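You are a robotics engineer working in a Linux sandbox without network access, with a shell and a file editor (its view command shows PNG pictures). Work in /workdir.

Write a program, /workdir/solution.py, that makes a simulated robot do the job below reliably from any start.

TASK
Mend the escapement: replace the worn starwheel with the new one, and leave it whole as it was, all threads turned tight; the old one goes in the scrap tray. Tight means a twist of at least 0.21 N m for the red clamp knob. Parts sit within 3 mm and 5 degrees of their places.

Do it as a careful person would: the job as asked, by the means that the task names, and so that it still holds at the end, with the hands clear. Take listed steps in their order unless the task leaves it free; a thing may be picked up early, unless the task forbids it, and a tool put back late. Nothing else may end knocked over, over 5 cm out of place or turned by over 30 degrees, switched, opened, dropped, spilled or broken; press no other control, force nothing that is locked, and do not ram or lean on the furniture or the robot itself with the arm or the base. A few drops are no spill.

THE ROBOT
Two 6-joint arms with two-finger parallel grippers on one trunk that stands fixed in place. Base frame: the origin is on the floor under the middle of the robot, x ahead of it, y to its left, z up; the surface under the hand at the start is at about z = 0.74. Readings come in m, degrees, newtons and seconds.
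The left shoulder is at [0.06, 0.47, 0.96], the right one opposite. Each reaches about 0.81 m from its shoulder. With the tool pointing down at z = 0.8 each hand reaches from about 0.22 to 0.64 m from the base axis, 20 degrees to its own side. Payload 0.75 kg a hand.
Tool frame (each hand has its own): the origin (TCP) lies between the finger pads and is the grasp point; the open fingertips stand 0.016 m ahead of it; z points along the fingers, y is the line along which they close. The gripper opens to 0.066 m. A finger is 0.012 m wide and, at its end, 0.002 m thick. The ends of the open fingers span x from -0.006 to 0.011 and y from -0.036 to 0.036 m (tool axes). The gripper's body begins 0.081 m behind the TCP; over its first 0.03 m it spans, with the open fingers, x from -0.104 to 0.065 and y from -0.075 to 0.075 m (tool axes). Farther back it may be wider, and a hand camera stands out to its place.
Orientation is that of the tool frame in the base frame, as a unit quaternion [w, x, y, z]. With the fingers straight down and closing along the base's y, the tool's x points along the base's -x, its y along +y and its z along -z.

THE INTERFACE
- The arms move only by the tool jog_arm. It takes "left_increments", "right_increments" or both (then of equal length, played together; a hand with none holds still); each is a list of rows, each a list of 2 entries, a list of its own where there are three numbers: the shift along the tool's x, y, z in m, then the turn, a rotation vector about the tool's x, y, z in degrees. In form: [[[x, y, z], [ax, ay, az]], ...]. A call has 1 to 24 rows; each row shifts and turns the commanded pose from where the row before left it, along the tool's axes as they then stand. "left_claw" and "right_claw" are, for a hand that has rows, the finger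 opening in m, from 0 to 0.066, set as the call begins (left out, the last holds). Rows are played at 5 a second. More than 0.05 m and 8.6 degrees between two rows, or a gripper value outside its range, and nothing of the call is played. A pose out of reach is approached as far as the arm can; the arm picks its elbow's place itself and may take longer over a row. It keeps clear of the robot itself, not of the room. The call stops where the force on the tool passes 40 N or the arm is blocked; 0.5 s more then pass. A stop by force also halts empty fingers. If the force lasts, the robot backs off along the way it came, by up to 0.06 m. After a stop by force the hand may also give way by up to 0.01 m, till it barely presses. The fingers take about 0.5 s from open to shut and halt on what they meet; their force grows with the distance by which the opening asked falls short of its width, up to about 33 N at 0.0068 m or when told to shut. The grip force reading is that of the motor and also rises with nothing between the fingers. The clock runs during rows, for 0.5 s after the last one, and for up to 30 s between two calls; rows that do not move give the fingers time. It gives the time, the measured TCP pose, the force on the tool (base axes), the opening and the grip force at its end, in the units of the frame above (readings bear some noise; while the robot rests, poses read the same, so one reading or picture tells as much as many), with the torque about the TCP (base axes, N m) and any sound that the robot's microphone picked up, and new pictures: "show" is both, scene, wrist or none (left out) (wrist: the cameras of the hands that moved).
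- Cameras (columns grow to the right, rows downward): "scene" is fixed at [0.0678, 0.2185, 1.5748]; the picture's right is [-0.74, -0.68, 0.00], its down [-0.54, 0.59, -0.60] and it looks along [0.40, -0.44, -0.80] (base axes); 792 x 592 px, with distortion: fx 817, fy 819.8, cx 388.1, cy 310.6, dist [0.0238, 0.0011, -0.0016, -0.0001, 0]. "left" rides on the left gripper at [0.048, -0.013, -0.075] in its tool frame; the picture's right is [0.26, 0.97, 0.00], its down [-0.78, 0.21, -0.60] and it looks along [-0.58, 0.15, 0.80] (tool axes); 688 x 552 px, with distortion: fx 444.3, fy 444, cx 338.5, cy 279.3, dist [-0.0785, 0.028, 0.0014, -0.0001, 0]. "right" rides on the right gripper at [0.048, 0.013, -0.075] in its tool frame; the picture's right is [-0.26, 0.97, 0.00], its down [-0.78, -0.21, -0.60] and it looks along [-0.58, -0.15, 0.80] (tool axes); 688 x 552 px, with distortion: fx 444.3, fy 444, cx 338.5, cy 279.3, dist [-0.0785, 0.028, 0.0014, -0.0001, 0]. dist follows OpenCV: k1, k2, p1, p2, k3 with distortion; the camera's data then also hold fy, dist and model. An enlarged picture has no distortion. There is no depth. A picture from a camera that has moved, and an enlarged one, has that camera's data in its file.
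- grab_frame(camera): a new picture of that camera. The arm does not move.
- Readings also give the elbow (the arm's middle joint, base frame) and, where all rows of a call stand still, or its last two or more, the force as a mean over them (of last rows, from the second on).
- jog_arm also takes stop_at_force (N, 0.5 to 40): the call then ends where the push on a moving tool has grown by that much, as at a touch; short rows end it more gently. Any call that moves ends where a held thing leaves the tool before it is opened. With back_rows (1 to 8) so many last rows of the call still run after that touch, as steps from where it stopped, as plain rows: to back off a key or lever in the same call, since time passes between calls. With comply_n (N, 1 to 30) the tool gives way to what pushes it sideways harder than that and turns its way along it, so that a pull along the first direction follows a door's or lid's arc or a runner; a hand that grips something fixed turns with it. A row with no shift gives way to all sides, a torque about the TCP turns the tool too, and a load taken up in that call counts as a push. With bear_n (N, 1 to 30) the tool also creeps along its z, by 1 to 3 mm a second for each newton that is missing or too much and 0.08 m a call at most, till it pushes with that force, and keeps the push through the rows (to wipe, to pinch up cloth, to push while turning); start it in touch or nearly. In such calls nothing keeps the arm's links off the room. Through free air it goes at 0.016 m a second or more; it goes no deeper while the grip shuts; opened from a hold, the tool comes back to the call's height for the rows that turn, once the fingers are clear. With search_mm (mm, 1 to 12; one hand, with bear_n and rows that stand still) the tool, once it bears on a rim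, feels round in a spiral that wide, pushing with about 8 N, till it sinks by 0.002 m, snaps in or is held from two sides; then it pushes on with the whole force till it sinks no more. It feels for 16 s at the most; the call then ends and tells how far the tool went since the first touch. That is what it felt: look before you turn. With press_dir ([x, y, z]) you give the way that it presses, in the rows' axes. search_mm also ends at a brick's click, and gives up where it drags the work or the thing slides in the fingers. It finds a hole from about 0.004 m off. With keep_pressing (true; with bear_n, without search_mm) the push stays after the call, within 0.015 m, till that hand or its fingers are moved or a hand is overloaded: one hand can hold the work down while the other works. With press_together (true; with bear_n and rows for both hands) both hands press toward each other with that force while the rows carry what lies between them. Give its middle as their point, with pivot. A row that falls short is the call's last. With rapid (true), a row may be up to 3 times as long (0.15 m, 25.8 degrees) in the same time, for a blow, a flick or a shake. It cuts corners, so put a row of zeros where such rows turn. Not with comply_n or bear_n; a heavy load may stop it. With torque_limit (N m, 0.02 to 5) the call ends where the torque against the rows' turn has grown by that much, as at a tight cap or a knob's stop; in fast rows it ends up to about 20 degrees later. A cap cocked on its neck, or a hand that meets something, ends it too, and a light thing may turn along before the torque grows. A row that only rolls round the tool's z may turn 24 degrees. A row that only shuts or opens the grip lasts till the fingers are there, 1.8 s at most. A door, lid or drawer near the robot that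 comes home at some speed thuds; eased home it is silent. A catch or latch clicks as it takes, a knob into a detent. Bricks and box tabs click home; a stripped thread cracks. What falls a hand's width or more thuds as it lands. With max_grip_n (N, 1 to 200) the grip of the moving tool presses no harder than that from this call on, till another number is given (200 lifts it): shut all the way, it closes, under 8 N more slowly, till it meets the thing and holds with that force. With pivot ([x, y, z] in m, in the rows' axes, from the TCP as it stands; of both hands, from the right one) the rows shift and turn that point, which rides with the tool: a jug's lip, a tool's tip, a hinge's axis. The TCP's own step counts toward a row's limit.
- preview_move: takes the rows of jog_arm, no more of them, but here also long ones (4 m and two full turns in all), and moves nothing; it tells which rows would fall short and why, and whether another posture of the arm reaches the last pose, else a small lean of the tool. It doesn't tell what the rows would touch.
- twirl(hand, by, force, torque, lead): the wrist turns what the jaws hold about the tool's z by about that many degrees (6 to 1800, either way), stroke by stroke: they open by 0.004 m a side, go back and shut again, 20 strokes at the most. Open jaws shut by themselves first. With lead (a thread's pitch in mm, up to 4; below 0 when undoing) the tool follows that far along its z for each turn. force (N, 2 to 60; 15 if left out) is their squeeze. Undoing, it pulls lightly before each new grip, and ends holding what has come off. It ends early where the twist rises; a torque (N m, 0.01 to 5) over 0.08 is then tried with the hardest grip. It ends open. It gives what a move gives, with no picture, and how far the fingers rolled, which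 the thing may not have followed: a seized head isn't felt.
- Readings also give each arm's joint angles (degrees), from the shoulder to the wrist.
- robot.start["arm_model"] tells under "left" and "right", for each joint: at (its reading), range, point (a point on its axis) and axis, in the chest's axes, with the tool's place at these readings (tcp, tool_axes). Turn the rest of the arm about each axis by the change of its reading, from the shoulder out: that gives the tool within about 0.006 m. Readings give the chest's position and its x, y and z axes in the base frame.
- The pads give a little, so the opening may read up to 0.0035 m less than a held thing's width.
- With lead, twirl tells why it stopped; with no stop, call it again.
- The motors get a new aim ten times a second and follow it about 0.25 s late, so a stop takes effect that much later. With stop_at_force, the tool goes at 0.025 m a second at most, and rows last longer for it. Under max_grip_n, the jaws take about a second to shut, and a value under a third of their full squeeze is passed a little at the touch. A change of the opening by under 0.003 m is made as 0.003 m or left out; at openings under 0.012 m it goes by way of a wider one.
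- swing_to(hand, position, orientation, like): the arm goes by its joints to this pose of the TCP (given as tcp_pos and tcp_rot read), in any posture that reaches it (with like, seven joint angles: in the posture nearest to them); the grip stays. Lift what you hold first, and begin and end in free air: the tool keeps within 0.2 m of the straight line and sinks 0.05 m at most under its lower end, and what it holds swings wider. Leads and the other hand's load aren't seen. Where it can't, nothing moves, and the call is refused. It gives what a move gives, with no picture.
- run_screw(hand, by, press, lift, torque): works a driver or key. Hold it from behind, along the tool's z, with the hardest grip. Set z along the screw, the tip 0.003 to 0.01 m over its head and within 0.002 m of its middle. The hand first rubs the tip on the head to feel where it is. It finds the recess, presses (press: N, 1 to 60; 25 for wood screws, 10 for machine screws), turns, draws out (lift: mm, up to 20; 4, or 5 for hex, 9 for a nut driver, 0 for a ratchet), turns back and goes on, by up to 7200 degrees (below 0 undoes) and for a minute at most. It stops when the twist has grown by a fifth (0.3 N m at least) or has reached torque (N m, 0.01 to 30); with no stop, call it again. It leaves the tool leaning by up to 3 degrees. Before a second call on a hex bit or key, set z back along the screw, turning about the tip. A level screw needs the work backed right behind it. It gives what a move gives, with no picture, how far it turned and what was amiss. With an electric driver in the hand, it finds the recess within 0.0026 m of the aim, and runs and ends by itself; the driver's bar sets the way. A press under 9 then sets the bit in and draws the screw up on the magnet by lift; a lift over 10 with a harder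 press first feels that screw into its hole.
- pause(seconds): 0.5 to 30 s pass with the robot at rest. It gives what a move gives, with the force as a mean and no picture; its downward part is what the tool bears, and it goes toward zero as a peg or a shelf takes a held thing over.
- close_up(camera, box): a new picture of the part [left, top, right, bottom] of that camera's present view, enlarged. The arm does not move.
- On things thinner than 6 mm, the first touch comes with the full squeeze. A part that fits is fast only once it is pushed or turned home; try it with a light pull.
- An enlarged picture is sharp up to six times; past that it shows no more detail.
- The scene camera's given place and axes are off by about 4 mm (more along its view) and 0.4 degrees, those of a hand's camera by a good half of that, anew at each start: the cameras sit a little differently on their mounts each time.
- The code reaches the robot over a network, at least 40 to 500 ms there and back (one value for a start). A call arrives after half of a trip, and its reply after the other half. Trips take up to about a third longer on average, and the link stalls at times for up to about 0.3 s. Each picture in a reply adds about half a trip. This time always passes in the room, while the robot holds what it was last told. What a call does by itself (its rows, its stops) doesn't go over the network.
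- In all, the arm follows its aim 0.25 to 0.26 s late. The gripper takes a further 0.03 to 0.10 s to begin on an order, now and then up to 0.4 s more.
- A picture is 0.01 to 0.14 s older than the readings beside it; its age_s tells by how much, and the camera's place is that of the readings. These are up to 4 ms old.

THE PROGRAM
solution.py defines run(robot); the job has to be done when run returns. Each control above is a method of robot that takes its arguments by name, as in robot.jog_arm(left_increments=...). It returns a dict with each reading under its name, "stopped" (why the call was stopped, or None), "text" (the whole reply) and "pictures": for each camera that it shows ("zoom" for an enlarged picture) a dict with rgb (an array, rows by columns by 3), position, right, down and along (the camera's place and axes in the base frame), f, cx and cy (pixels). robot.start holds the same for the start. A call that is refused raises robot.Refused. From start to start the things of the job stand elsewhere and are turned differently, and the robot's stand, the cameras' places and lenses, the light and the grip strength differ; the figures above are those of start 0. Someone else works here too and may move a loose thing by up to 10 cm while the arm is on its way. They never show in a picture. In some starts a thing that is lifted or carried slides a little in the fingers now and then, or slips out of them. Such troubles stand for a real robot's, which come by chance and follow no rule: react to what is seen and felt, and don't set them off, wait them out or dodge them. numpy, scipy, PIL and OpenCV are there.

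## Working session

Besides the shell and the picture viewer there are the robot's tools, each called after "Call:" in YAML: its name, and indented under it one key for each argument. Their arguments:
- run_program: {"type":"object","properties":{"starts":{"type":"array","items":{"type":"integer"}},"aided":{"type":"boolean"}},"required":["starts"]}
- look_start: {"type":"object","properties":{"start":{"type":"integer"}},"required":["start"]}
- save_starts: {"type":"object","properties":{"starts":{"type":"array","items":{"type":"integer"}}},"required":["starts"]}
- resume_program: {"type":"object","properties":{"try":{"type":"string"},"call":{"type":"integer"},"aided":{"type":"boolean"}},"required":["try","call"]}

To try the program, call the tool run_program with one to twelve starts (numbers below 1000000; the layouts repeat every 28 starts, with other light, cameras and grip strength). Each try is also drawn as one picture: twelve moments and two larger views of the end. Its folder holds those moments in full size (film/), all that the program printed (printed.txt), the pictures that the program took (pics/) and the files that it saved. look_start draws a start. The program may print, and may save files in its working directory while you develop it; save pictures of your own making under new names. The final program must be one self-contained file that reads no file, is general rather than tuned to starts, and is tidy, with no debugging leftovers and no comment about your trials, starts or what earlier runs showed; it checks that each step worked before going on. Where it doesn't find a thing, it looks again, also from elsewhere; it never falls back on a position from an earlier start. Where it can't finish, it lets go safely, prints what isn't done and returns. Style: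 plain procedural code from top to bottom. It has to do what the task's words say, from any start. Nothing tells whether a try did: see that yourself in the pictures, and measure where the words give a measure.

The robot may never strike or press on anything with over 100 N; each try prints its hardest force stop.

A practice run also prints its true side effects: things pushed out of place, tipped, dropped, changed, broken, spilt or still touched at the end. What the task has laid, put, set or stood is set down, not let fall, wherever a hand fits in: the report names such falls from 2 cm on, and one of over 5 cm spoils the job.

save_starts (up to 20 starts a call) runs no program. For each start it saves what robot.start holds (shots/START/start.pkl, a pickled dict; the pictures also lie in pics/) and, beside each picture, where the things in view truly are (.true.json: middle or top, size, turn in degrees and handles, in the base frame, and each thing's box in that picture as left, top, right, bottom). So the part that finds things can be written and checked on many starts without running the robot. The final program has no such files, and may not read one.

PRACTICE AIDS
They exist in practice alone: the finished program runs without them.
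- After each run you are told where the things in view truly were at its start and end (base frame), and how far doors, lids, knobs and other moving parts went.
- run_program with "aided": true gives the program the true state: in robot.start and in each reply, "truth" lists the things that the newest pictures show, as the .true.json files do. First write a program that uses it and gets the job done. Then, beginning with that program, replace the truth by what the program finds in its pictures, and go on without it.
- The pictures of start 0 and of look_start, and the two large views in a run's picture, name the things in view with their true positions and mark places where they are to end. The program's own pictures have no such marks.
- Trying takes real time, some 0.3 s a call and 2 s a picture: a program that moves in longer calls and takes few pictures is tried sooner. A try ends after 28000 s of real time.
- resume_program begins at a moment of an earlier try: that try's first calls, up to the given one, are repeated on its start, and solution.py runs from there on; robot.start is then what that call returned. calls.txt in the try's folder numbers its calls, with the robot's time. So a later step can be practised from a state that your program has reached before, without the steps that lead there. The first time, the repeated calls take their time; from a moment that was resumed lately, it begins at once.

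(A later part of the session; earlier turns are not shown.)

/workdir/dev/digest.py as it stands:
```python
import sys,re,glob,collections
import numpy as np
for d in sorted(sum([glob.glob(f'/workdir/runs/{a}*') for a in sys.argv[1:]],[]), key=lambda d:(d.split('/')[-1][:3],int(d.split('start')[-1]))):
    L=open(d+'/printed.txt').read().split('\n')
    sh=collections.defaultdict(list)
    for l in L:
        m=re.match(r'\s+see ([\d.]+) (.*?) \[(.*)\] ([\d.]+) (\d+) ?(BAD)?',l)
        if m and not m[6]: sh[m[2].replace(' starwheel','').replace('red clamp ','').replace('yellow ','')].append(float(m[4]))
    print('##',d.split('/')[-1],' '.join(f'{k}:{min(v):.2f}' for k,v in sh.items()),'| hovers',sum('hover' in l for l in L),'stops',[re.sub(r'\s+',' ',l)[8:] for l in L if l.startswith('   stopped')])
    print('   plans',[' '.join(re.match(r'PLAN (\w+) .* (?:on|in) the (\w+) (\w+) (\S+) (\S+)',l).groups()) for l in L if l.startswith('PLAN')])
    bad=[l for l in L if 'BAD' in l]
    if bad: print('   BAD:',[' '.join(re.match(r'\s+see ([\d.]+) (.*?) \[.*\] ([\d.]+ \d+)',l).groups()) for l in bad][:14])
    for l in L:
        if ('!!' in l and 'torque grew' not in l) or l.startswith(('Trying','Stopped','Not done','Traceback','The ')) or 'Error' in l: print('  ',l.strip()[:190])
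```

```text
   lifted t 726.5 tool [283.2  104.62 770.05] J [68.5, 56.8, 0.0, 55.4, -0.6, 54.3, 0.9] F [2.5, 7.9, -2.7] [0.1, -0.02, -0.03] gap 0.0207 33.1
   lifted t 727.6 tool [283.09 102.71 773.52] J [68.5, 56.4, 0.0, 55.4, -0.6, 55.1, 0.9] F [1.5, 3.7, -3.4] [0.12, -0.04, -0.01] gap 0.0207 33.1
   see 728.5 housing [ 0.35 -0.23 -0.18 -0.01 -0.01 -0.04] 1.0 29 BAD
   see 728.5 held worn starwheel [ 0.18  0.01  0.2  -0.05  0.   -0.14] 0.88 121 
===== worn starwheel held call 405 housing:394,24,740,-0 new:398,205,740,42 scrap:434,-208,740,117 red:281,22,740,15 yellow:280,-81,740,0
   see 735.0 scrap tray [ 0.62 -1.16  3.29 -0.22 -0.03  0.1 ] 1.0 29 BAD
Trying again: the scrap tray is not where it was.
===== setback call 409 housing:394,24,740,-0 new:398,205,740,42 scrap:434,-208,740,117 red:281,22,740,15 yellow:280,-81,740,0
Stopped: the worn starwheel could not be put in the tray.
Not done: the worn starwheel is not in the tray.
Not done: the new starwheel is not on the housing.
Not done: the yellow guard is not on the housing.
Not done: the red clamp knob is not tight on the housing.
   !! 738.5 right stopped in row 12 (right hand): the force on the tool changed by as much as was asked; the commanded pose now lies on the row's line, as far along as the tool got []

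start 11: the program ran to its end; ended at 593 s after 325 calls; force stops 0; side effects: none; picture: runs/013_start11/film.png
truly, at the start (base frame, m): new starwheel middle [0.454, 0.121, 0.755], turned -143.0 degrees; yellow guard middle [0.44, -0.03, 0.779], turned -90.0 degrees; red clamp knob middle [0.44, -0.074, 0.797], turned -90.0 degrees; worn starwheel middle [0.44, -0.03, 0.781], turned -90.0 degrees; scrap top [0.433, -0.22, 0.744], turned -120.0 degrees; scrap tray middle [0.433, -0.22, 0.754], turned -120.0 degrees
truly, at the end (base frame, m): new starwheel middle [0.44, -0.03, 0.781], turned -180.0 degrees; yellow guard middle [0.44, -0.03, 0.779], turned -90.0 degrees; red clamp knob middle [0.44, -0.074, 0.797], turned 141.0 degrees; worn starwheel middle [0.434, -0.218, 0.759], turned -105.0 degrees; scrap top [0.433, -0.22, 0.744], turned -120.0 degrees; scrap tray middle [0.433, -0.22, 0.754], turned -120.0 degrees; blue gripper unit middle [0.529, -0.515, 0.765], turned 98.0 degrees
-1.5] [-0.14, -0.26, -0.02] gap 0.0266 32.9
   stroke t 517.4 tool [447.62 -61.18 810.71] J [45.0, 49.5, 0.0, 59.6, 2.4, 71.8, 159.3] F [2.8, 3.3, -3.8] [0.01, 0.19, 0.0] gap 0.0266 33.1
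   see 523.2 housing [ 0.34  0.36  0.07  0.07 -0.07 -0.04] 0.96 89 
   see 523.2 red clamp knob [-0.02 -0.01 -0.95  0.02 -0.04 42.03] 0.85 99 
   knob height [0.34 0.21 1.44]
      miss [0.12 0.56 0.83] [0.12 0.01 0.05]
   gripped t 526.7 tool [447.89 -62.34 809.11] J [45.0, 49.7, 0.0, 59.7, 2.2, 71.7, -159.5] F [-1.9, -1.3, 3.7] [0.14, 0.02, 0.0] gap 0.0269 32.7
   stroke t 539.7 tool [447.49 -61.86 807.97] J [45.0, 49.9, 0.0, 59.4, 2.4, 72.0, 158.9] F [0.7, 0.7, 1.7] [-0.06, 0.21, 0.04] gap 0.0269 33.2
   see 545.5 housing [-0.46  0.01  0.27  0.01  0.    0.11] 0.93 85 
   see 545.5 red clamp knob [ 0.05 -0.01 -1.05 -0.   -0.04 40.79] 0.89 105 
   knob height [0.37 0.18 0.39]
      miss [ 0.3  -0.38  0.25] [-0.18  0.04 -0.2 ]
   gripped t 548.9 tool [447.95 -62.24 808.75] J [45.0, 49.5, 0.0, 60.0, 2.3, 71.5, -160.1] F [1.4, 0.6, -4.6] [0.25, 0.02, 0.01] gap 0.0275 32.5
   !! 560.2 right stopped in row 22 (right hand): the torque grew by the amount asked; the commanded pose is now the measured one []
   stroke t 560.2 tool [447.06 -61.93 808.07] J [45.2, 49.6, 0.0, 60.0, 2.2, 71.5, 108.3] F [1.0, 1.9, -0.2] [-0.25, 0.24, -0.14] gap 0.0275 33.0
      twist -111.108 0.23 0.028
      twist -113.006 0.21 0.028
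      twist -114.809 0.29 0.028
      twist -117.115 0.29 0.027
      twist -119.216 0.23 0.027
      twist -121.417 0.19 0.027
      twist -123.418 0.25 0.027
      twist -124.809 0.28 0.027
      twist -126.815 0.28 0.027
      twist -128.719 0.33 0.027
      twist -130.112 0.37 0.027
      twist -132.211 0.39 0.027
   see 579.3 housing [-0.57  0.36 -0.17  0.02  0.12 -0.06] 1.0 103 
   see 579.3 red clamp knob [-0.02  0.21 -0.21 -0.03 -0.   15.03] 0.98 108 
   TIGHT 0.39 -0.205
The red clamp knob was turned tight with 0.39 N m.
===== red clamp knob on the housing call 319 housing:448,-18,740,0 scrap:439,-208,740,60 worn:441,-206,744,-15 new:448,-18,766,0 yellow:448,-18,774,0 red:448,-62,785,15
   mount right [-1.44  2.94  0.41 -0.11 -0.11 -0.09] 0.993 142
   see 586.6 housing [ 0.25 -1.45 -0.28 -0.18  0.09 -0.09] 0.76 261 
   see 586.6 new starwheel [ 0.13 -0.21  0.41  0.01  0.02  0.03] 0.98 71 
   see 586.6 yellow guard [ 0.3   0.46 -0.36 -0.14  0.04 -0.33] 0.92 162 
   see 586.6 red clamp knob [-0.17 -0.07  0.04  0.02 -0.02  0.09] 0.91 105 
The escapement is mended.

start 12: the program ran to its end; ended at 639 s after 338 calls; force stops 0; side effects: none; picture: runs/013_start12/film.png
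truly, at the start (base frame, m): new starwheel middle [0.298, -0.095, 0.755], turned -138.0 degrees; yellow guard middle [0.39, 0.02, 0.779], turned -90.0 degrees; red clamp knob middle [0.39, -0.024, 0.797], turned -90.0 degrees; worn starwheel middle [0.39, 0.02, 0.781], turned -90.0 degrees; scrap top [0.494, -0.165, 0.744], turned -91.0 degrees; scrap tray middle [0.494, -0.165, 0.754], turned -91.0 degrees; leaflet middle [0.711, -0.022, 0.873], turned -84.0 degrees
truly, at the end (base frame, m): new starwheel middle [0.39, 0.02, 0.781], turned -180.0 degrees; yellow guard middle [0.391, 0.019, 0.779], turned -90.0 degrees; red clamp knob middle [0.39, -0.024, 0.797], turned 170.0 degrees; worn starwheel middle [0.496, -0.164, 0.759], turned -105.0 degrees; scrap top [0.494, -0.165, 0.744], turned -91.0 degrees; blue gripper unit middle [0.479, -0.465, 0.765], turned 98.0 degrees; blue gripper unit middle [0.481, -0.566, 0.765], turned -82.0 degrees; scrap tray middle [0.494, -0.165, 0.754], turned -91.0 degrees; black star knob middle [0.57, -0.465, 0.75], turned -90.0 degrees
63.6, 0.0, 31.8, -0.6, 83.1, -159.1] F [-3.5, 5.7, 1.0] [0.0, -0.24, 0.01] gap 0.0272 33.2
   see 573.5 housing [ 0.11  0.13  0.19 -0.01 -0.02  0.02] 0.74 141 
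   see 573.5 red clamp knob [-0.01 -0.03 -1.09 -0.02  0.08 41.01] 0.86 101 
   knob height [-0.15 -0.68  1.91]
      miss [-0.68  1.43 -3.37] [0.3  0.19 0.35]
      miss [ 0.54 -0.02 -0.22] [-0.01 -0.13  0.03]
   gripped t 579.2 tool [393.3  -13.28 810.63] J [57.0, 63.3, 0.0, 32.4, -0.3, 82.5, 159.6] F [5.8, -8.2, 3.2] [0.12, 0.19, 0.0] gap 0.0272 33.1
   stroke t 582.8 tool [393.6  -13.08 809.83] J [57.0, 63.4, 0.0, 32.4, -0.5, 82.5, -158.9] F [4.1, -5.3, -0.9] [0.28, 0.05, 0.05] gap 0.0272 33.2
   see 589.0 housing [ 0.11 -0.31 -0.09 -0.06  0.01  0.13] 0.86 158 
   see 589.0 red clamp knob [ 0.03  0.01 -0.78  0.01  0.08 43.42] 0.83 102 
   knob height [-0.17 -0.71  1.13]
      miss [-0.48  2.07 -3.88] [0.48 0.12 0.06]
      miss [ 1.47 -0.64  4.53] [-0.08 -0.25  0.18]
      miss [-1.06  0.26 -0.33] [ 0.1  -0.01  0.07]
      miss [-0.66 -0.67  0.95] [-0.14 -0.01  0.11]
   gripped t 598.2 tool [392.99 -13.05 808.99] J [57.0, 63.6, 0.0, 32.1, -0.4, 82.7, 159.8] F [-0.1, -0.2, -1.1] [-0.03, 0.07, 0.07] gap 0.0267 33.3
   !! 609.3 left stopped in row 22 (left hand): the torque grew by the amount asked; the commanded pose is now the measured one []
   stroke t 609.3 tool [393.07 -12.11 808.28] J [57.0, 63.2, 0.0, 33.1, -0.5, 82.0, -103.5] F [-4.7, 7.2, -0.1] [-0.14, -0.12, -0.16] gap 0.0267 33.4
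      twist -106.351 0.2 0.027
      twist -108.341 0.27 0.027
      twist -110.356 0.29 0.027
      twist -111.946 0.31 0.027
      twist -114.145 0.32 0.027
      twist -115.848 0.29 0.027
      twist -117.441 0.37 0.027
      twist -119.446 0.39 0.027
   see 624.3 housing [ 0.59 -0.03  0.2  -0.01 -0.13 -0.08] 0.89 113 
   see 624.3 red clamp knob [  0.24   0.18  -0.25  -0.01  -0.01 -28.21] 0.96 109 
   TIGHT 0.39 0.381
The red clamp knob was turned tight with 0.39 N m.
===== red clamp knob on the housing call 332 housing:394,31,740,-0 scrap:498,-153,740,89 worn:500,-151,744,-15 new:394,31,766,-0 yellow:394,31,774,-0 red:394,-13,785,-28
   mount left [-2.77  1.88 -0.13  0.09 -0.24 -0.3 ] 0.993 144
   see 631.9 housing [-0.47  1.3   0.08  0.08 -0.13 -0.26] 0.81 236 
   see 631.9 new starwheel [ 0.03  0.15  0.4  -0.02 -0.    0.26] 0.9 67 
   see 631.9 yellow guard [ 0.42 -0.4   0.13  0.03  0.12  0.25] 0.98 161 
   see 631.9 red clamp knob [-0.46 -0.1  -0.46 -0.   -0.09 -0.4 ] 0.95 105 
The escapement is mended.

start 13: the program ran to its end; ended at 703 s after 385 calls; force stops 0; side effects: none; picture: runs/013_start13/film.png
truly, at the start (base frame, m): new starwheel middle [0.382, 0.275, 0.755], turned -41.0 degrees; yellow guard middle [0.49, 0.12, 0.779], turned -90.0 degrees; red clamp knob middle [0.49, 0.076, 0.797], turned -90.0 degrees; worn starwheel middle [0.49, 0.12, 0.781], turned -90.0 degrees; scrap top [0.554, -0.096, 0.744], turned -84.0 degrees; scrap tray middle [0.554, -0.096, 0.754], turned -84.0 degrees
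truly, at the end (base frame, m): new starwheel middle [0.49, 0.12, 0.781], turned -90.0 degrees; yellow guard middle [0.491, 0.119, 0.779], turned -90.0 degrees; red clamp knob middle [0.49, 0.076, 0.797], turned 136.0 degrees; worn starwheel middle [0.557, -0.094, 0.759], turned -129.0 degrees; scrap top [0.554, -0.096, 0.744], turned -84.0 degrees; blue gripper unit middle [0.579, -0.365, 0.765], turned 98.0 degrees; blue gripper unit middle [0.581, -0.466, 0.765], turned -82.0 degrees
3] gap 0.0266 32.9
   see 640.7 housing [ 0.06  0.08  0.25 -0.02  0.02 -0.  ] 0.98 137 
   see 640.7 red clamp knob [ 0.01 -0.01 -0.98  0.05  0.08 41.3 ] 0.89 103 
   knob height [ 0.15 -0.68  2.67]
      miss [-0.15 -0.28 -0.4 ] [-0.04 -0.02  0.19]
   gripped t 644.2 tool [494.25  74.28 811.77] J [42.0, 60.4, 0.0, 38.0, 0.6, 82.9, 159.8] F [6.5, -7.0, 0.3] [0.09, 0.1, 0.0] gap 0.0274 32.8
   stroke t 647.8 tool [494.65  74.79 811.17] J [41.9, 60.5, 0.0, 38.0, 0.6, 82.9, -159.4] F [2.0, -2.3, -1.4] [0.16, 0.04, 0.06] gap 0.0274 33.4
   see 654.3 housing [-0.09  0.04 -0.24  0.01  0.03 -0.03] 0.99 137 
   see 654.3 red clamp knob [-0.   -0.05 -0.8   0.1   0.03 41.62] 0.9 104 
   knob height [ 0.1  -0.7   1.87]
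      miss [-0.56  0.22  0.85] [-0.04 -0.02  0.09]
   gripped t 658.0 tool [494.63  73.67 809.51] J [41.9, 60.9, 0.0, 37.5, 0.8, 83.1, 160.0] F [-6.2, 5.0, 0.8] [0.11, -0.41, 0.01] gap 0.0266 33.1
   stroke t 661.4 tool [495.12  74.47 808.31] J [41.9, 61.0, 0.0, 37.6, 0.5, 82.9, -159.1] F [0.4, -1.1, -0.6] [0.36, 0.02, 0.05] gap 0.0266 32.6
   see 667.7 housing [-0.23 -0.3   0.16 -0.04  0.02  0.08] 1.0 135 
   see 667.7 red clamp knob [ 0.05  0.02 -1.03  0.09 -0.02 42.93] 0.87 102 
   knob height [ 0.16 -0.69  0.84]
      miss [0.06 0.47 0.91] [0.1  0.03 0.27]
   gripped t 671.3 tool [494.66  74.02 808.54] J [41.9, 60.6, 0.0, 38.2, 0.7, 82.4, 159.8] F [6.7, -5.9, 0.3] [0.02, -0.02, 0.04] gap 0.027 33.0
   !! 683.9 left stopped in row 4 (left hand): the torque grew by the amount asked; the commanded pose is now the measured one []
   stroke t 683.9 tool [495.65  75.33 808.04] J [41.9, 60.7, 0.0, 38.2, 0.4, 82.4, -138.5] F [-4.0, 3.4, 0.6] [-0.14, -0.07, -0.27] gap 0.0266 32.9
      twist -139.758 0.44 0.027
   see 689.0 housing [ 0.67  0.13 -0.5   0.06 -0.09 -0.08] 0.74 78 
   see 689.0 red clamp knob [ 0.46  0.02  0.59  0.    0.02 10.11] 1.0 110 
   TIGHT 0.44 0.925
The red clamp knob was turned tight with 0.44 N m.
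===== red clamp knob on the housing call 379 housing:494,119,740,0 scrap:560,-97,740,96 worn:556,-109,744,-39 new:494,119,766,0 yellow:494,119,774,0 red:495,75,786,10
   mount left [ 2.1   2.17 -0.45 -0.17  0.12  0.23] 0.986 140
   see 696.9 housing [-1.58  1.14  0.25  0.29 -0.02 -0.25] 0.96 287 
   see 696.9 new starwheel [-0.02 -0.15  0.84  0.02 -0.01  0.13] 1.0 74 
   see 696.9 yellow guard [ 0.43 -0.47  0.11  0.02  0.09  0.2 ] 0.99 153 
   see 696.9 red clamp knob [-0.6   0.24 -1.08 -0.07 -0.04 72.14] 0.96 99 
The escapement is mended.

start 14: the program ran to its end; ended at 895 s after 469 calls; force stops 0; side effects: none; picture: runs/013_start14/film.png
truly, at the start (base frame, m): new starwheel middle [0.306, 0.097, 0.755], turned -126.0 degrees; yellow guard middle [0.39, 0.02, 0.779], turned -90.0 degrees; red clamp knob middle [0.39, -0.024, 0.797], turned -90.0 degrees; worn starwheel middle [0.39, 0.02, 0.781], turned -90.0 degrees; scrap top [0.524, -0.153, 0.744], turned -72.0 degrees; scrap tray middle [0.524, -0.153, 0.754], turned -72.0 degrees
truly, at the end (base frame, m): new starwheel middle [0.306, 0.097, 0.755], turned -126.0 degrees; yellow guard middle [0.274, -0.078, 0.746], turned -90.0 degrees; red clamp knob middle [0.286, 0.024, 0.752], turned 108.0 degrees; worn starwheel middle [0.531, -0.149, 0.759], turned -121.0 degrees; scrap top [0.524, -0.153, 0.744], turned -72.0 degrees; blue gripper unit middle [0.479, -0.465, 0.765], turned 98.0 degrees; blue gripper unit middle [0.481, -0.566, 0.765], turned -82.0 degrees; scrap tray middle [0.524, -0.153, 0.754], turned -72.0 degrees; black star knob middle [0.57, -0.465, 0.75], turned -90.0 degrees
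  0.54   0.54] 0.694 206
   spot yellow guard [ 461.6  -368.43  754.24   -0.77   -0.19   90.67] 0.243 50
   spot worn starwheel [ 370.76 -136.33  743.11    0.47    0.15   75.56] 0.859 177
PLAN worn starwheel in the tray right 46.754 0 [ 523.94 -164.22  744.      0.      0.    107.78]
   mount right [ 3.76 -0.27 -2.8  -0.05 -0.08 -0.04] 0.876 113
   see 857.2 housing [ 0.74  0.47 -0.45  0.25 -0.1  -0.02] 0.97 90 
   see 857.2 worn starwheel [-0.33 -0.41  1.04 -0.3   0.01  0.01] 0.75 160 
      miss [1.02 0.76 2.94] [ 0.19 -0.2   0.33]
   see 860.7 housing [-0.15 -0.02 -0.09  0.04  0.01 -0.04] 0.96 83 
   see 860.7 worn starwheel [ 0.1  -0.26  0.13 -0.15  0.02  0.02] 0.83 162 
      miss [ 0.02 -0.74  0.92] [ 0.03 -0.06 -0.01]
   see 864.1 housing [-0.33  0.46  0.4   0.05 -0.04  0.02] 0.96 81 
   see 864.1 worn starwheel [ 0.12 -0.02  0.01 -0.08  0.05  0.08] 0.83 156 
      miss [-0.69 -1.   -0.7 ] [-0.04  0.03  0.12]
      miss [-0.88 -1.11 -0.7 ] [-0.1   0.09 -0.28]
      miss [-0.88 -1.11 -0.9 ] [-0.13  0.12  0.12]
      miss [0.42 0.7  0.47] [ 0.06 -0.04 -0.06]
   see 873.1 housing [ 0.1   0.03 -0.06  0.01 -0.    0.02] 0.96 61 
   see 873.1 worn starwheel [-0.29 -0.51  0.27 -0.2   0.01 -0.05] 0.84 141 
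   grasp miss [0.28 0.34 0.54]
   gripped t 875.2 tool [ 373.44 -137.06  765.46] J [46.7, 38.3, 0.0, 91.3, 2.8, 49.8, -0.1] F [0.7, 1.1, -0.4] [0.0, -0.01, -0.02] gap 0.0206 32.5
   lifted t 876.2 tool [ 372.56 -137.69  770.08] J [46.7, 37.8, 0.0, 91.3, 2.8, 50.7, -0.4] F [1.4, 1.8, -3.1] [0.09, -0.09, -0.04] gap 0.0206 33.0
   lifted t 877.5 tool [ 373.68 -136.78  777.57] J [46.7, 37.0, 0.0, 91.0, 2.8, 51.6, -0.4] F [-1.3, -0.2, -3.5] [0.1, -0.08, 0.0] gap 0.0206 33.4
   see 878.6 housing [ 0.07 -0.18 -0.16 -0.02  0.01 -0.01] 1.0 26 BAD
   see 878.6 held worn starwheel [ 0.06 -0.12 -0.06 -0.27  0.02 -0.04] 0.84 116 
===== worn starwheel held call 461 housing:388,11,740,0 new:304,88,740,54 scrap:524,-164,740,108 red:282,13,740,-90 yellow:271,-88,740,0
   see 883.5 scrap tray [ 0.34  2.62  0.55 -0.02 -0.01 -0.04] 1.0 27 BAD
Trying again: the scrap tray is not where it was.
===== setback call 464 housing:388,11,740,0 new:304,88,740,54 scrap:524,-164,740,108 red:282,13,740,-90 yellow:271,-88,740,0
Stopped: the worn starwheel could not be put in the tray.
Not done: the worn starwheel is not in the tray.
Not done: the new starwheel is not on the housing.
Not done: the yellow guard is not on the housing.
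Not done: the red clamp knob is not tight on the housing.

start 15: the program ran to its end; ended at 623 s after 345 calls; force stops 0; side effects: none; picture: runs/013_start15/film.png
truly, at the start (base frame, m): new starwheel middle [0.403, 0.314, 0.755], turned 50.0 degrees; yellow guard middle [0.39, 0.12, 0.779], turned -90.0 degrees; red clamp knob middle [0.39, 0.076, 0.797], turned -90.0 degrees; worn starwheel middle [0.39, 0.12, 0.781], turned -90.0 degrees; scrap top [0.402, -0.078, 0.744], turned 10.0 degrees; scrap tray middle [0.402, -0.078, 0.754], turned 10.0 degrees; leaflet middle [0.672, 0.053, 0.873], turned -81.0 degrees; blue gripper unit middle [0.479, -0.365, 0.765], turned 98.0 degrees
truly, at the end (base frame, m): new starwheel middle [0.39, 0.12, 0.781], turned 0.0 degrees; yellow guard middle [0.39, 0.12, 0.779], turned -90.0 degrees; red clamp knob middle [0.39, 0.076, 0.797], turned -30.0 degrees; worn starwheel middle [0.403, -0.076, 0.759], turned -125.0 degrees; scrap top [0.402, -0.078, 0.744], turned 10.0 degrees; blue gripper unit middle [0.479, -0.365, 0.765], turned 98.0 degrees; blue gripper unit middle [0.481, -0.465, 0.765], turned -82.0 degrees; scrap tray middle [0.402, -0.078, 0.754], turned 10.0 degrees; black star knob middle [0.57, -0.365, 0.75], turned -90.0 degrees; red clamp bar middle [0.57, -0.46, 0.746], turned -95.0 degrees
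552.3 tool [397.78  69.25 810.03] J [49.8, 42.1, 0.0, 73.9, 0.7, 63.8, -159.2] F [-0.7, 1.0, -0.6] [0.4, -0.01, 0.02] gap 0.0266 33.7
   see 558.3 housing [-0.08 -0.05  0.12  0.02 -0.   -0.1 ] 0.99 171 
   see 558.3 red clamp knob [-0.04 -0.01 -0.87  0.08  0.02 42.7 ] 0.8 98 
   knob height [ 0.14 -0.67  1.38]
      miss [ 0.55 -0.16  0.46] [ 0.06 -0.11  0.06]
   gripped t 562.0 tool [397.14  69.42 809.52] J [49.9, 41.9, 0.0, 74.4, 0.8, 63.3, 159.9] F [4.0, -5.3, -0.3] [0.09, -0.13, 0.03] gap 0.0268 33.5
   stroke t 575.0 tool [397.42  69.92 808.73] J [49.9, 41.9, 0.0, 74.7, 0.6, 62.9, -158.9] F [4.1, -4.1, -5.9] [0.18, -0.03, 0.03] gap 0.0268 33.0
   see 581.0 housing [ 0.29  0.03  0.14 -0.01 -0.03  0.02] 1.0 174 
   see 581.0 red clamp knob [ 0.01 -0.01 -0.95  0.08 -0.05 38.87] 0.87 102 
   knob height [ 0.14 -0.68  0.42]
      miss [-0.38  0.19 -0.55] [ 0.2   0.32 -0.38]
   gripped t 584.6 tool [397.07  68.27 809.17] J [50.0, 41.9, 0.0, 74.5, 0.7, 63.0, 160.3] F [-2.3, 3.8, 1.7] [-0.01, -0.17, 0.0] gap 0.0273 33.0
   !! 589.2 left stopped in row 17 (left hand): the torque grew by the amount asked; the commanded pose is now the measured one []
   stroke t 589.2 tool [395.19  69.58 809.07] J [49.9, 42.1, 0.0, 74.1, 1.0, 64.1, 66.9] F [-0.4, 0.5, 5.4] [-0.09, -0.05, -0.14] gap 0.0273 32.9
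      twist 63.189 0.15 0.027
      twist 61.489 0.21 0.027
      twist 59.888 0.22 0.027
      twist 57.888 0.25 0.027
      twist 55.988 0.29 0.027
      twist 54.49 0.25 0.027
      twist 52.089 0.27 0.027
      twist 50.09 0.25 0.027
      twist 47.89 0.26 0.027
      twist 46.288 0.31 0.027
      twist 44.792 0.36 0.027
      twist 42.391 0.34 0.027
      twist 40.591 0.34 0.027
      twist 38.792 0.41 0.027
   see 611.8 housing [-1.    0.86 -0.1   0.15  0.1  -0.08] 0.87 169 
   see 611.8 red clamp knob [ -0.36  -0.17   0.01   0.03  -0.05 -11.99] 0.98 108 
   TIGHT 0.41 0.015
The red clamp knob was turned tight with 0.41 N m.
===== red clamp knob on the housing call 339 housing:397,114,740,-0 scrap:407,-88,740,10 worn:408,-85,744,-35 new:397,114,766,-0 yellow:397,114,774,-0 red:397,70,785,-12
   mount left [-0.18  1.2  -0.06  0.13  0.05 -0.16] 0.993 143
   see 616.6 housing [ 0.23  0.28  0.23  0.11 -0.04 -0.1 ] 0.97 274 
   see 616.6 new starwheel [-0.15 -0.15  0.42  0.02 -0.02  0.09] 0.93 68 
   see 616.6 yellow guard [ 0.34 -0.28  0.03  0.03  0.11  0.12] 0.99 160 
   see 616.6 red clamp knob [ 0.1   0.27 -0.29 -0.05 -0.01  0.47] 0.92 101 
The escapement is mended.
```

```bash
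cd /workdir; ls; ls src dev; wc -l src/*; python dev/digest.py 013 2>&1 | tail -150
```

```text
dev
pics
runs
shots
solution.py
src
start0
dev:
P.pkl
all.py
arm0.py
ba.py
build.py
dbg.py
digest.py
ed.py
fing.pkl
kin0.py
lib0.py
models.py
mont.py
mount.pkl
vis.py

src:
a_geom.py
b_parts.py
c_vision.py
d_arm.py
dev_hooks.py
e_look.py
f_survey.py
g_hands.py
h_task.py
  128 src/a_geom.py
   72 src/b_parts.py
  149 src/c_vision.py
  193 src/d_arm.py
   45 src/dev_hooks.py
  136 src/e_look.py
  196 src/f_survey.py
  190 src/g_hands.py
  222 src/h_task.py
 1331 total
## 013_start0 housing:0.72 knob:0.81 held knob:0.77 guard:0.95 held guard:0.97 worn:0.79 held worn:0.89 scrap tray:1.00 new:0.69 held new:0.86 | hovers 7 stops [' [-0.54 -0.83 -0.46 -0.42 -0.05 0.12]', ' [0.38 0.33 0.15 0.11 0.13 0.19]', ' [ 0.65 -2.41 9.01 -0.47 -0.41 0.01]', ' [ 0.12 0.61 5.9 -0.24 -0.29 -0.04]']
   plans ['red table right 45.684 0', 'yellow table right 90.181 0', 'worn tray right 48.747 5', 'new housing left -57.499 15', 'yellow housing right 90.497 0', 'red housing right 57.828 0']
   BAD: ['227.6 worn starwheel 0.47 76', '245.1 housing 0.0 0', '254.1 housing 0.0 0', '288.0 housing 0.0 0']
   The red clamp knob was turned tight with 0.42 N m.
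   The escapement is mended.
## 013_start5 housing:0.86 | hovers 0 stops []
   plans []
   BAD: ['35.5 housing 0.0 0']
   Stopped: there is no room within reach for the red clamp knob.
   Not done: the worn starwheel is not in the tray.
   Not done: the new starwheel is not on the housing.
## 013_start6 housing:0.64 knob:0.85 held knob:0.83 guard:0.94 held guard:0.92 worn:0.76 held worn:0.81 scrap tray:1.00 new:0.74 held new:0.89 | hovers 5 stops [' [-0.63 -0.56 13.05 -0.08 0.13 -0.42]', ' [-0.47 -0.78 -0.53 -0. -0.2 -0.25]', ' [ 0.93 -1.45 15.54 -4.95 -0.04 -0.15]', ' [ 0.4 -0.47 -0.03 0.06 0.13 0.07]']
   plans ['red table right 49.093 0', 'yellow table left -90.042 0', 'worn tray right 51.756 10', 'worn tray right 56.908 0', 'worn tray right 48.431 0', 'worn tray right 56.781 0', 'worn tray right 56.881 0', 'new housing left -75.586 5', 'yellow housing left -0.133 0']
   BAD: ['221.4 housing 0.94 17', '229.6 housing 0.92 30', '248.3 worn starwheel 0.46 77', '267.7 scrap tray 1.0 30', '298.5 worn starwheel 0.0 0', '341.6 scrap tray 0.7 21', '394.8 scrap tray 0.73 27', '457.0 housing 0.0 0', '466.2 housing 0.0 0', '496.2 housing 0.0 0', '567.0 housing 1.0 30', '570.4 housing 1.0 26', '579.5 housing 0.0 0', '585.0 housing 0.0 0']
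   Trying again: the scrap tray is not where it was.
   Trying again: the worn starwheel is not where it was.
   Trying again: the scrap tray is not where it was.
   Trying again: the scrap tray is not where it was.
   Stopped: there is no room within reach for the red clamp knob.
   Not done: the red clamp knob is not tight on the housing.
## 013_start7 housing:0.64 knob:0.80 held knob:0.81 guard:0.92 held guard:0.91 worn:0.60 held worn:0.76 scrap tray:1.00 new:0.72 held new:0.85 | hovers 5 stops [' [ 0.56 -0.38 -0.77 0.82 0.58 0.17]', ' [ 0.46 0.68 0.22 -0.14 -0.16 0.14]', ' [ 0.24 0.13 6.69 2.34 2.49 -0.47]']
   plans ['red table right 53.845 0', 'yellow table right 90.358 0', 'worn tray right 56.375 5', 'new housing left -55.578 0', 'yellow housing right 91.282 0', 'yellow housing right 86.022 0', 'red housing right 65.966 0']
   BAD: ['41.0 housing 0.49 37', '222.5 worn starwheel 0.42 69', '243.4 housing 0.0 0', '252.0 housing 0.0 0', '494.9 housing 0.49 41']
   !! 352.9 right stopped in row 3 (right hand): the held thing left the tool; the commanded pose is now the measured one []
   Trying again: something slipped out of the right hand.
   The red clamp knob was turned tight with 0.38 N m.
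   The escapement is mended.
## 013_start8 housing:0.65 knob:0.74 held knob:0.82 guard:0.96 held guard:0.95 worn:0.79 held worn:0.74 scrap tray:0.95 new:0.73 held new:0.82 | hovers 5 stops [' [-0.18 -1.05 -1.35 0.13 -0.53 -0.44]', ' [ 0.62 -0.51 -0.03 0.04 0.05 0.16]', ' [-0.08 0.64 6.44 -3.01 -0.12 0.14]']
   plans ['red table left -42.133 0', 'yellow table left -89.976 0', 'worn table left -38.711 15', 'worn tray right 48.778 10', 'new housing left -54.88 0', 'yellow housing left -89.63 0', 'red housing left -46.717 0']
   BAD: ['182.3 housing 1.0 32', '276.6 housing 0.0 0', '284.8 housing 0.0 0', '370.3 housing 1.0 28', '373.3 housing 0.0 0', '378.2 housing 1.0 21']
   The red clamp knob was turned tight with 0.42 N m.
   The escapement is mended.
## 013_start9 housing:0.64 knob:0.79 held knob:0.83 guard:0.93 held guard:0.94 worn:0.58 held worn:0.83 scrap tray:0.88 new:0.71 held new:0.73 | hovers 5 stops [' [ 0.54 -0.44 -0.63 0.81 0.12 0.17]', ' [ 0.37 -0.33 -0.03 0.06 0.09 0.04]', ' [ 0.15 0.22 5.83 -0.03 0.13 1.81]']
   plans ['red table left -49.292 0', 'yellow table left -89.75 0', 'worn table left -45.895 0', 'worn tray right 66.811 10', 'new housing left 0.046 0', 'yellow housing left -89.652 0', 'red housing left -56.661 0']
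   BAD: ['192.2 housing 0.0 0', '199.4 housing 0.0 0', '236.5 worn starwheel 0.41 65', '302.0 housing 0.0 0', '310.2 housing 0.0 0', '331.3 housing 1.0 25', '334.4 housing 0.0 0', '337.4 housing 0.0 0', '342.2 housing 0.0 0', '395.1 housing 0.0 0', '398.2 housing 0.0 0', '404.8 housing 0.0 0', '407.7 housing 0.0 0', '412.6 housing 0.0 0']
   The red clamp knob was turned tight with 0.39 N m.
   The escapement is mended.
## 013_start10 housing:0.67 knob:0.85 held knob:0.89 guard:0.97 held guard:0.96 worn:0.60 held worn:0.84 | hovers 0 stops []
   plans ['red table right 53.422 0', 'yellow table left -90.087 0', 'worn tray right 55.944 5', 'worn tray right 68.807 15', 'worn tray right 68.728 15', 'worn tray right 68.691 15', 'worn tray right 68.774 15', 'worn tray right 68.882 15', 'worn tray right 68.764 15', 'worn tray right 68.746 15', 'worn tray right 68.757 15', 'worn tray right 68.754 15']
   BAD: ['238.1 scrap tray 0.89 24', '281.0 housing 1.0 22', '285.8 housing 1.0 31', '292.1 scrap tray 0.93 27', '337.3 housing 1.0 21', '342.1 housing 1.0 30', '348.6 scrap tray 0.97 28', '389.6 housing 1.0 21', '394.3 housing 1.0 31', '400.9 scrap tray 1.0 28', '444.5 housing 0.0 0', '449.2 housing 1.0 33', '455.6 scrap tray 0.96 27', '498.2 housing 1.0 34']
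   Trying again: the scrap tray is not where it was.
   Trying again: the scrap tray is not where it was.
   Trying again: the scrap tray is not where it was.
   Trying again: the scrap tray is not where it was.
   Trying again: the scrap tray is not where it was.
   Trying again: the scrap tray is not where it was.
   Trying again: the scrap tray is not where it was.
   Trying again: the scrap tray is not where it was.
   Trying again: the scrap tray is not where it was.
   Trying again: the scrap tray is not where it was.
   Stopped: the worn starwheel could not be put in the tray.
   Not done: the worn starwheel is not in the tray.
   Not done: the new starwheel is not on the housing.
   Not done: the yellow guard is not on the housing.
   Not done: the red clamp knob is not tight on the housing.
   !! 738.5 right stopped in row 12 (right hand): the force on the tool changed by as much as was asked; the commanded pose now lies on the row's line, as far along as the tool got []
## 013_start11 housing:0.66 knob:0.80 held knob:0.74 guard:0.92 held guard:0.95 worn:0.62 held worn:0.78 scrap tray:1.00 new:0.60 held new:0.84 | hovers 5 stops [' [ 0.72 -0.71 -0.62 -0.17 -0.17 0.39]', ' [ 0.28 0.51 0.03 0.03 0.28 -0.08]', ' [-0. 0.04 6.59 0.73 3.02 -0.75]']
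   plans ['red table right 46.45 0', 'yellow table right 90.184 0', 'worn tray right 49.385 5', 'new housing left -24.982 15', 'new housing left -17.597 15', 'yellow housing right 90.566 0', 'red housing right 58.013 0']
   BAD: ['220.3 worn starwheel 0.47 76', '237.1 housing 0.0 0', '245.2 housing 0.0 0', '259.7 new starwheel 0.1 16', '282.6 housing 0.0 0', '285.5 housing 0.0 0', '288.5 housing 0.0 0', '291.4 housing 0.0 0', '296.1 housing 0.0 0']
   Trying again: the new starwheel is not where it was.
   The red clamp knob was turned tight with 0.39 N m.
   The escapement is mended.
## 013_start12 housing:0.67 knob:0.79 held knob:0.78 guard:0.98 held guard:0.93 worn:0.61 held worn:0.80 scrap tray:1.00 new:0.67 held new:0.67 | hovers 6 stops [' [ 0.81 0.84 13.13 0.16 -0.23 0.21]', ' [ 0.78 0.54 -0.83 -0.63 0.47 -0.72]', ' [ 0.55 -0.56 -0.04 0.05 0.32 0.22]', ' [ 0.62 0.45 5.93 0.3 0.29 -0.19]']
   plans ['red table right 53.876 0', 'yellow table left -90.049 0', 'worn tray right 56.347 5', 'new housing right 87.848 5', 'yellow housing left -90.008 0', 'red housing right 66.207 0', 'red housing left -58.606 0']
   BAD: ['229.1 worn starwheel 0.42 70', '232.2 worn starwheel 0.39 67', '248.9 housing 0.0 0', '257.9 housing 0.0 0', '426.4 red clamp knob 0.03 3']
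   Trying again: the red clamp knob is not where it was.
   The red clamp knob was turned tight with 0.39 N m.
   The escapement is mended.
## 013_start13 housing:0.57 knob:0.82 held knob:0.88 guard:0.94 held guard:0.96 worn:0.72 held worn:0.77 scrap tray:1.00 new:0.77 held new:0.77 | hovers 6 stops [' [ 0.39 -0.54 0.04 -0.48 -0.22 -0.36]', ' [ 0.59 -0.5 -0.02 -0.02 0.23 0.22]', ' [-1.39 -2.18 8.85 1.28 -0.28 -0.31]', ' [-0.21 0.12 6.13 0.46 0.14 -0.17]']
   plans ['red table left -42.269 0', 'yellow table left -89.828 0', 'worn table left -38.927 0', 'worn tray right 66.77 15', 'worn tray right 66.574 15', 'new housing left -1.083 0', 'yellow housing left -89.436 0', 'red housing left -47.55 0']
   BAD: ['249.6 housing 0.0 0', '277.8 housing 0.0 0', '282.7 housing 0.0 0', '287.3 housing 0.0 0', '292.1 housing 0.0 0', '298.4 scrap tray 0.26 10', '306.3 housing 0.0 0', '313.2 housing 1.0 23', '336.5 housing 1.0 21', '341.1 housing 0.0 0', '347.5 housing 0.0 0', '352.4 housing 0.0 0', '361.9 housing 0.0 0', '370.1 housing 0.0 0']
   Trying again: the scrap tray is not where it was.
   The red clamp knob was turned tight with 0.44 N m.
   The escapement is mended.
## 013_start14 housing:0.67 knob:0.85 held knob:0.87 guard:0.97 held guard:0.95 worn:0.64 held worn:0.79 | hovers 0 stops []
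   plans ['red table right 53.127 0', 'yellow table right 90.183 0', 'yellow table right 92.55 0', 'worn tray right 55.744 5', 'worn tray right 46.454 0', 'worn tray right 46.771 0', 'worn tray right 46.868 0', 'worn tray right 46.813 0', 'worn tray right 46.814 0', 'worn tray right 46.773 0', 'worn tray right 46.745 0', 'worn tray right 46.79 0', 'worn tray right 46.754 0']
   BAD: ['422.7 scrap tray 1.0 26', '429.3 housing 0.0 0', '470.0 housing 1.0 24', '474.9 scrap tray 1.0 27', '481.4 housing 1.0 27', '519.9 housing 1.0 27', '524.7 scrap tray 1.0 28', '531.2 housing 1.0 22', '570.4 housing 1.0 28', '575.1 scrap tray 1.0 26', '581.6 housing 1.0 24', '621.0 housing 1.0 26', '625.9 scrap tray 1.0 27', '632.3 housing 1.0 23']
   !! 314.5 right stopped in row 6 (right hand): the held thing left the tool; the commanded pose is now the measured one []
   Trying again: something slipped out of the right hand.
   Trying again: the scrap tray is not where it was.
   Trying again: the scrap tray is not where it was.
   Trying again: the scrap tray is not where it was.
   Trying again: the scrap tray is not where it was.
   Trying again: the scrap tray is not where it was.
   Trying again: the scrap tray is not where it was.
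   Trying again: the scrap tray is not where it was.
   Trying again: the scrap tray is not where it was.
   Trying again: the scrap tray is not where it was.
   Trying again: the scrap tray is not where it was.
   Stopped: the worn starwheel could not be put in the tray.
   Not done: the worn starwheel is not in the tray.
   Not done: the new starwheel is not on the housing.
   Not done: the yellow guard is not on the housing.
   Not done: the red clamp knob is not tight on the housing.
## 013_start15 housing:0.68 knob:0.80 held knob:0.86 guard:0.94 held guard:0.96 worn:0.67 held worn:0.77 scrap tray:1.00 new:0.62 held new:0.86 | hovers 5 stops [' [ 0.16 -0.22 -0.77 0.87 0.41 0.2 ]', ' [ 0.62 -0.46 0.06 0.02 0.33 0.18]', ' [ 0.01 0.36 5.95 -0.26 -0.25 0.27]']
   plans ['red table left -49.868 0', 'yellow table left -90.058 0', 'worn table left -46.542 0', 'worn tray right 67.296 0', 'new housing left -9.416 0', 'yellow housing left -90.325 0', 'red housing left -57.3 0']
   BAD: ['219.7 worn starwheel 0.39 67', '236.6 housing 1.0 35', '288.4 housing 0.0 0', '296.6 housing 0.0 0', '310.5 housing 0.0 0', '313.6 housing 0.0 0', '316.6 housing 0.0 0', '319.7 housing 0.0 0', '324.8 housing 0.0 0']
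   The red clamp knob was turned tight with 0.41 N m.
   The escapement is mended.
```

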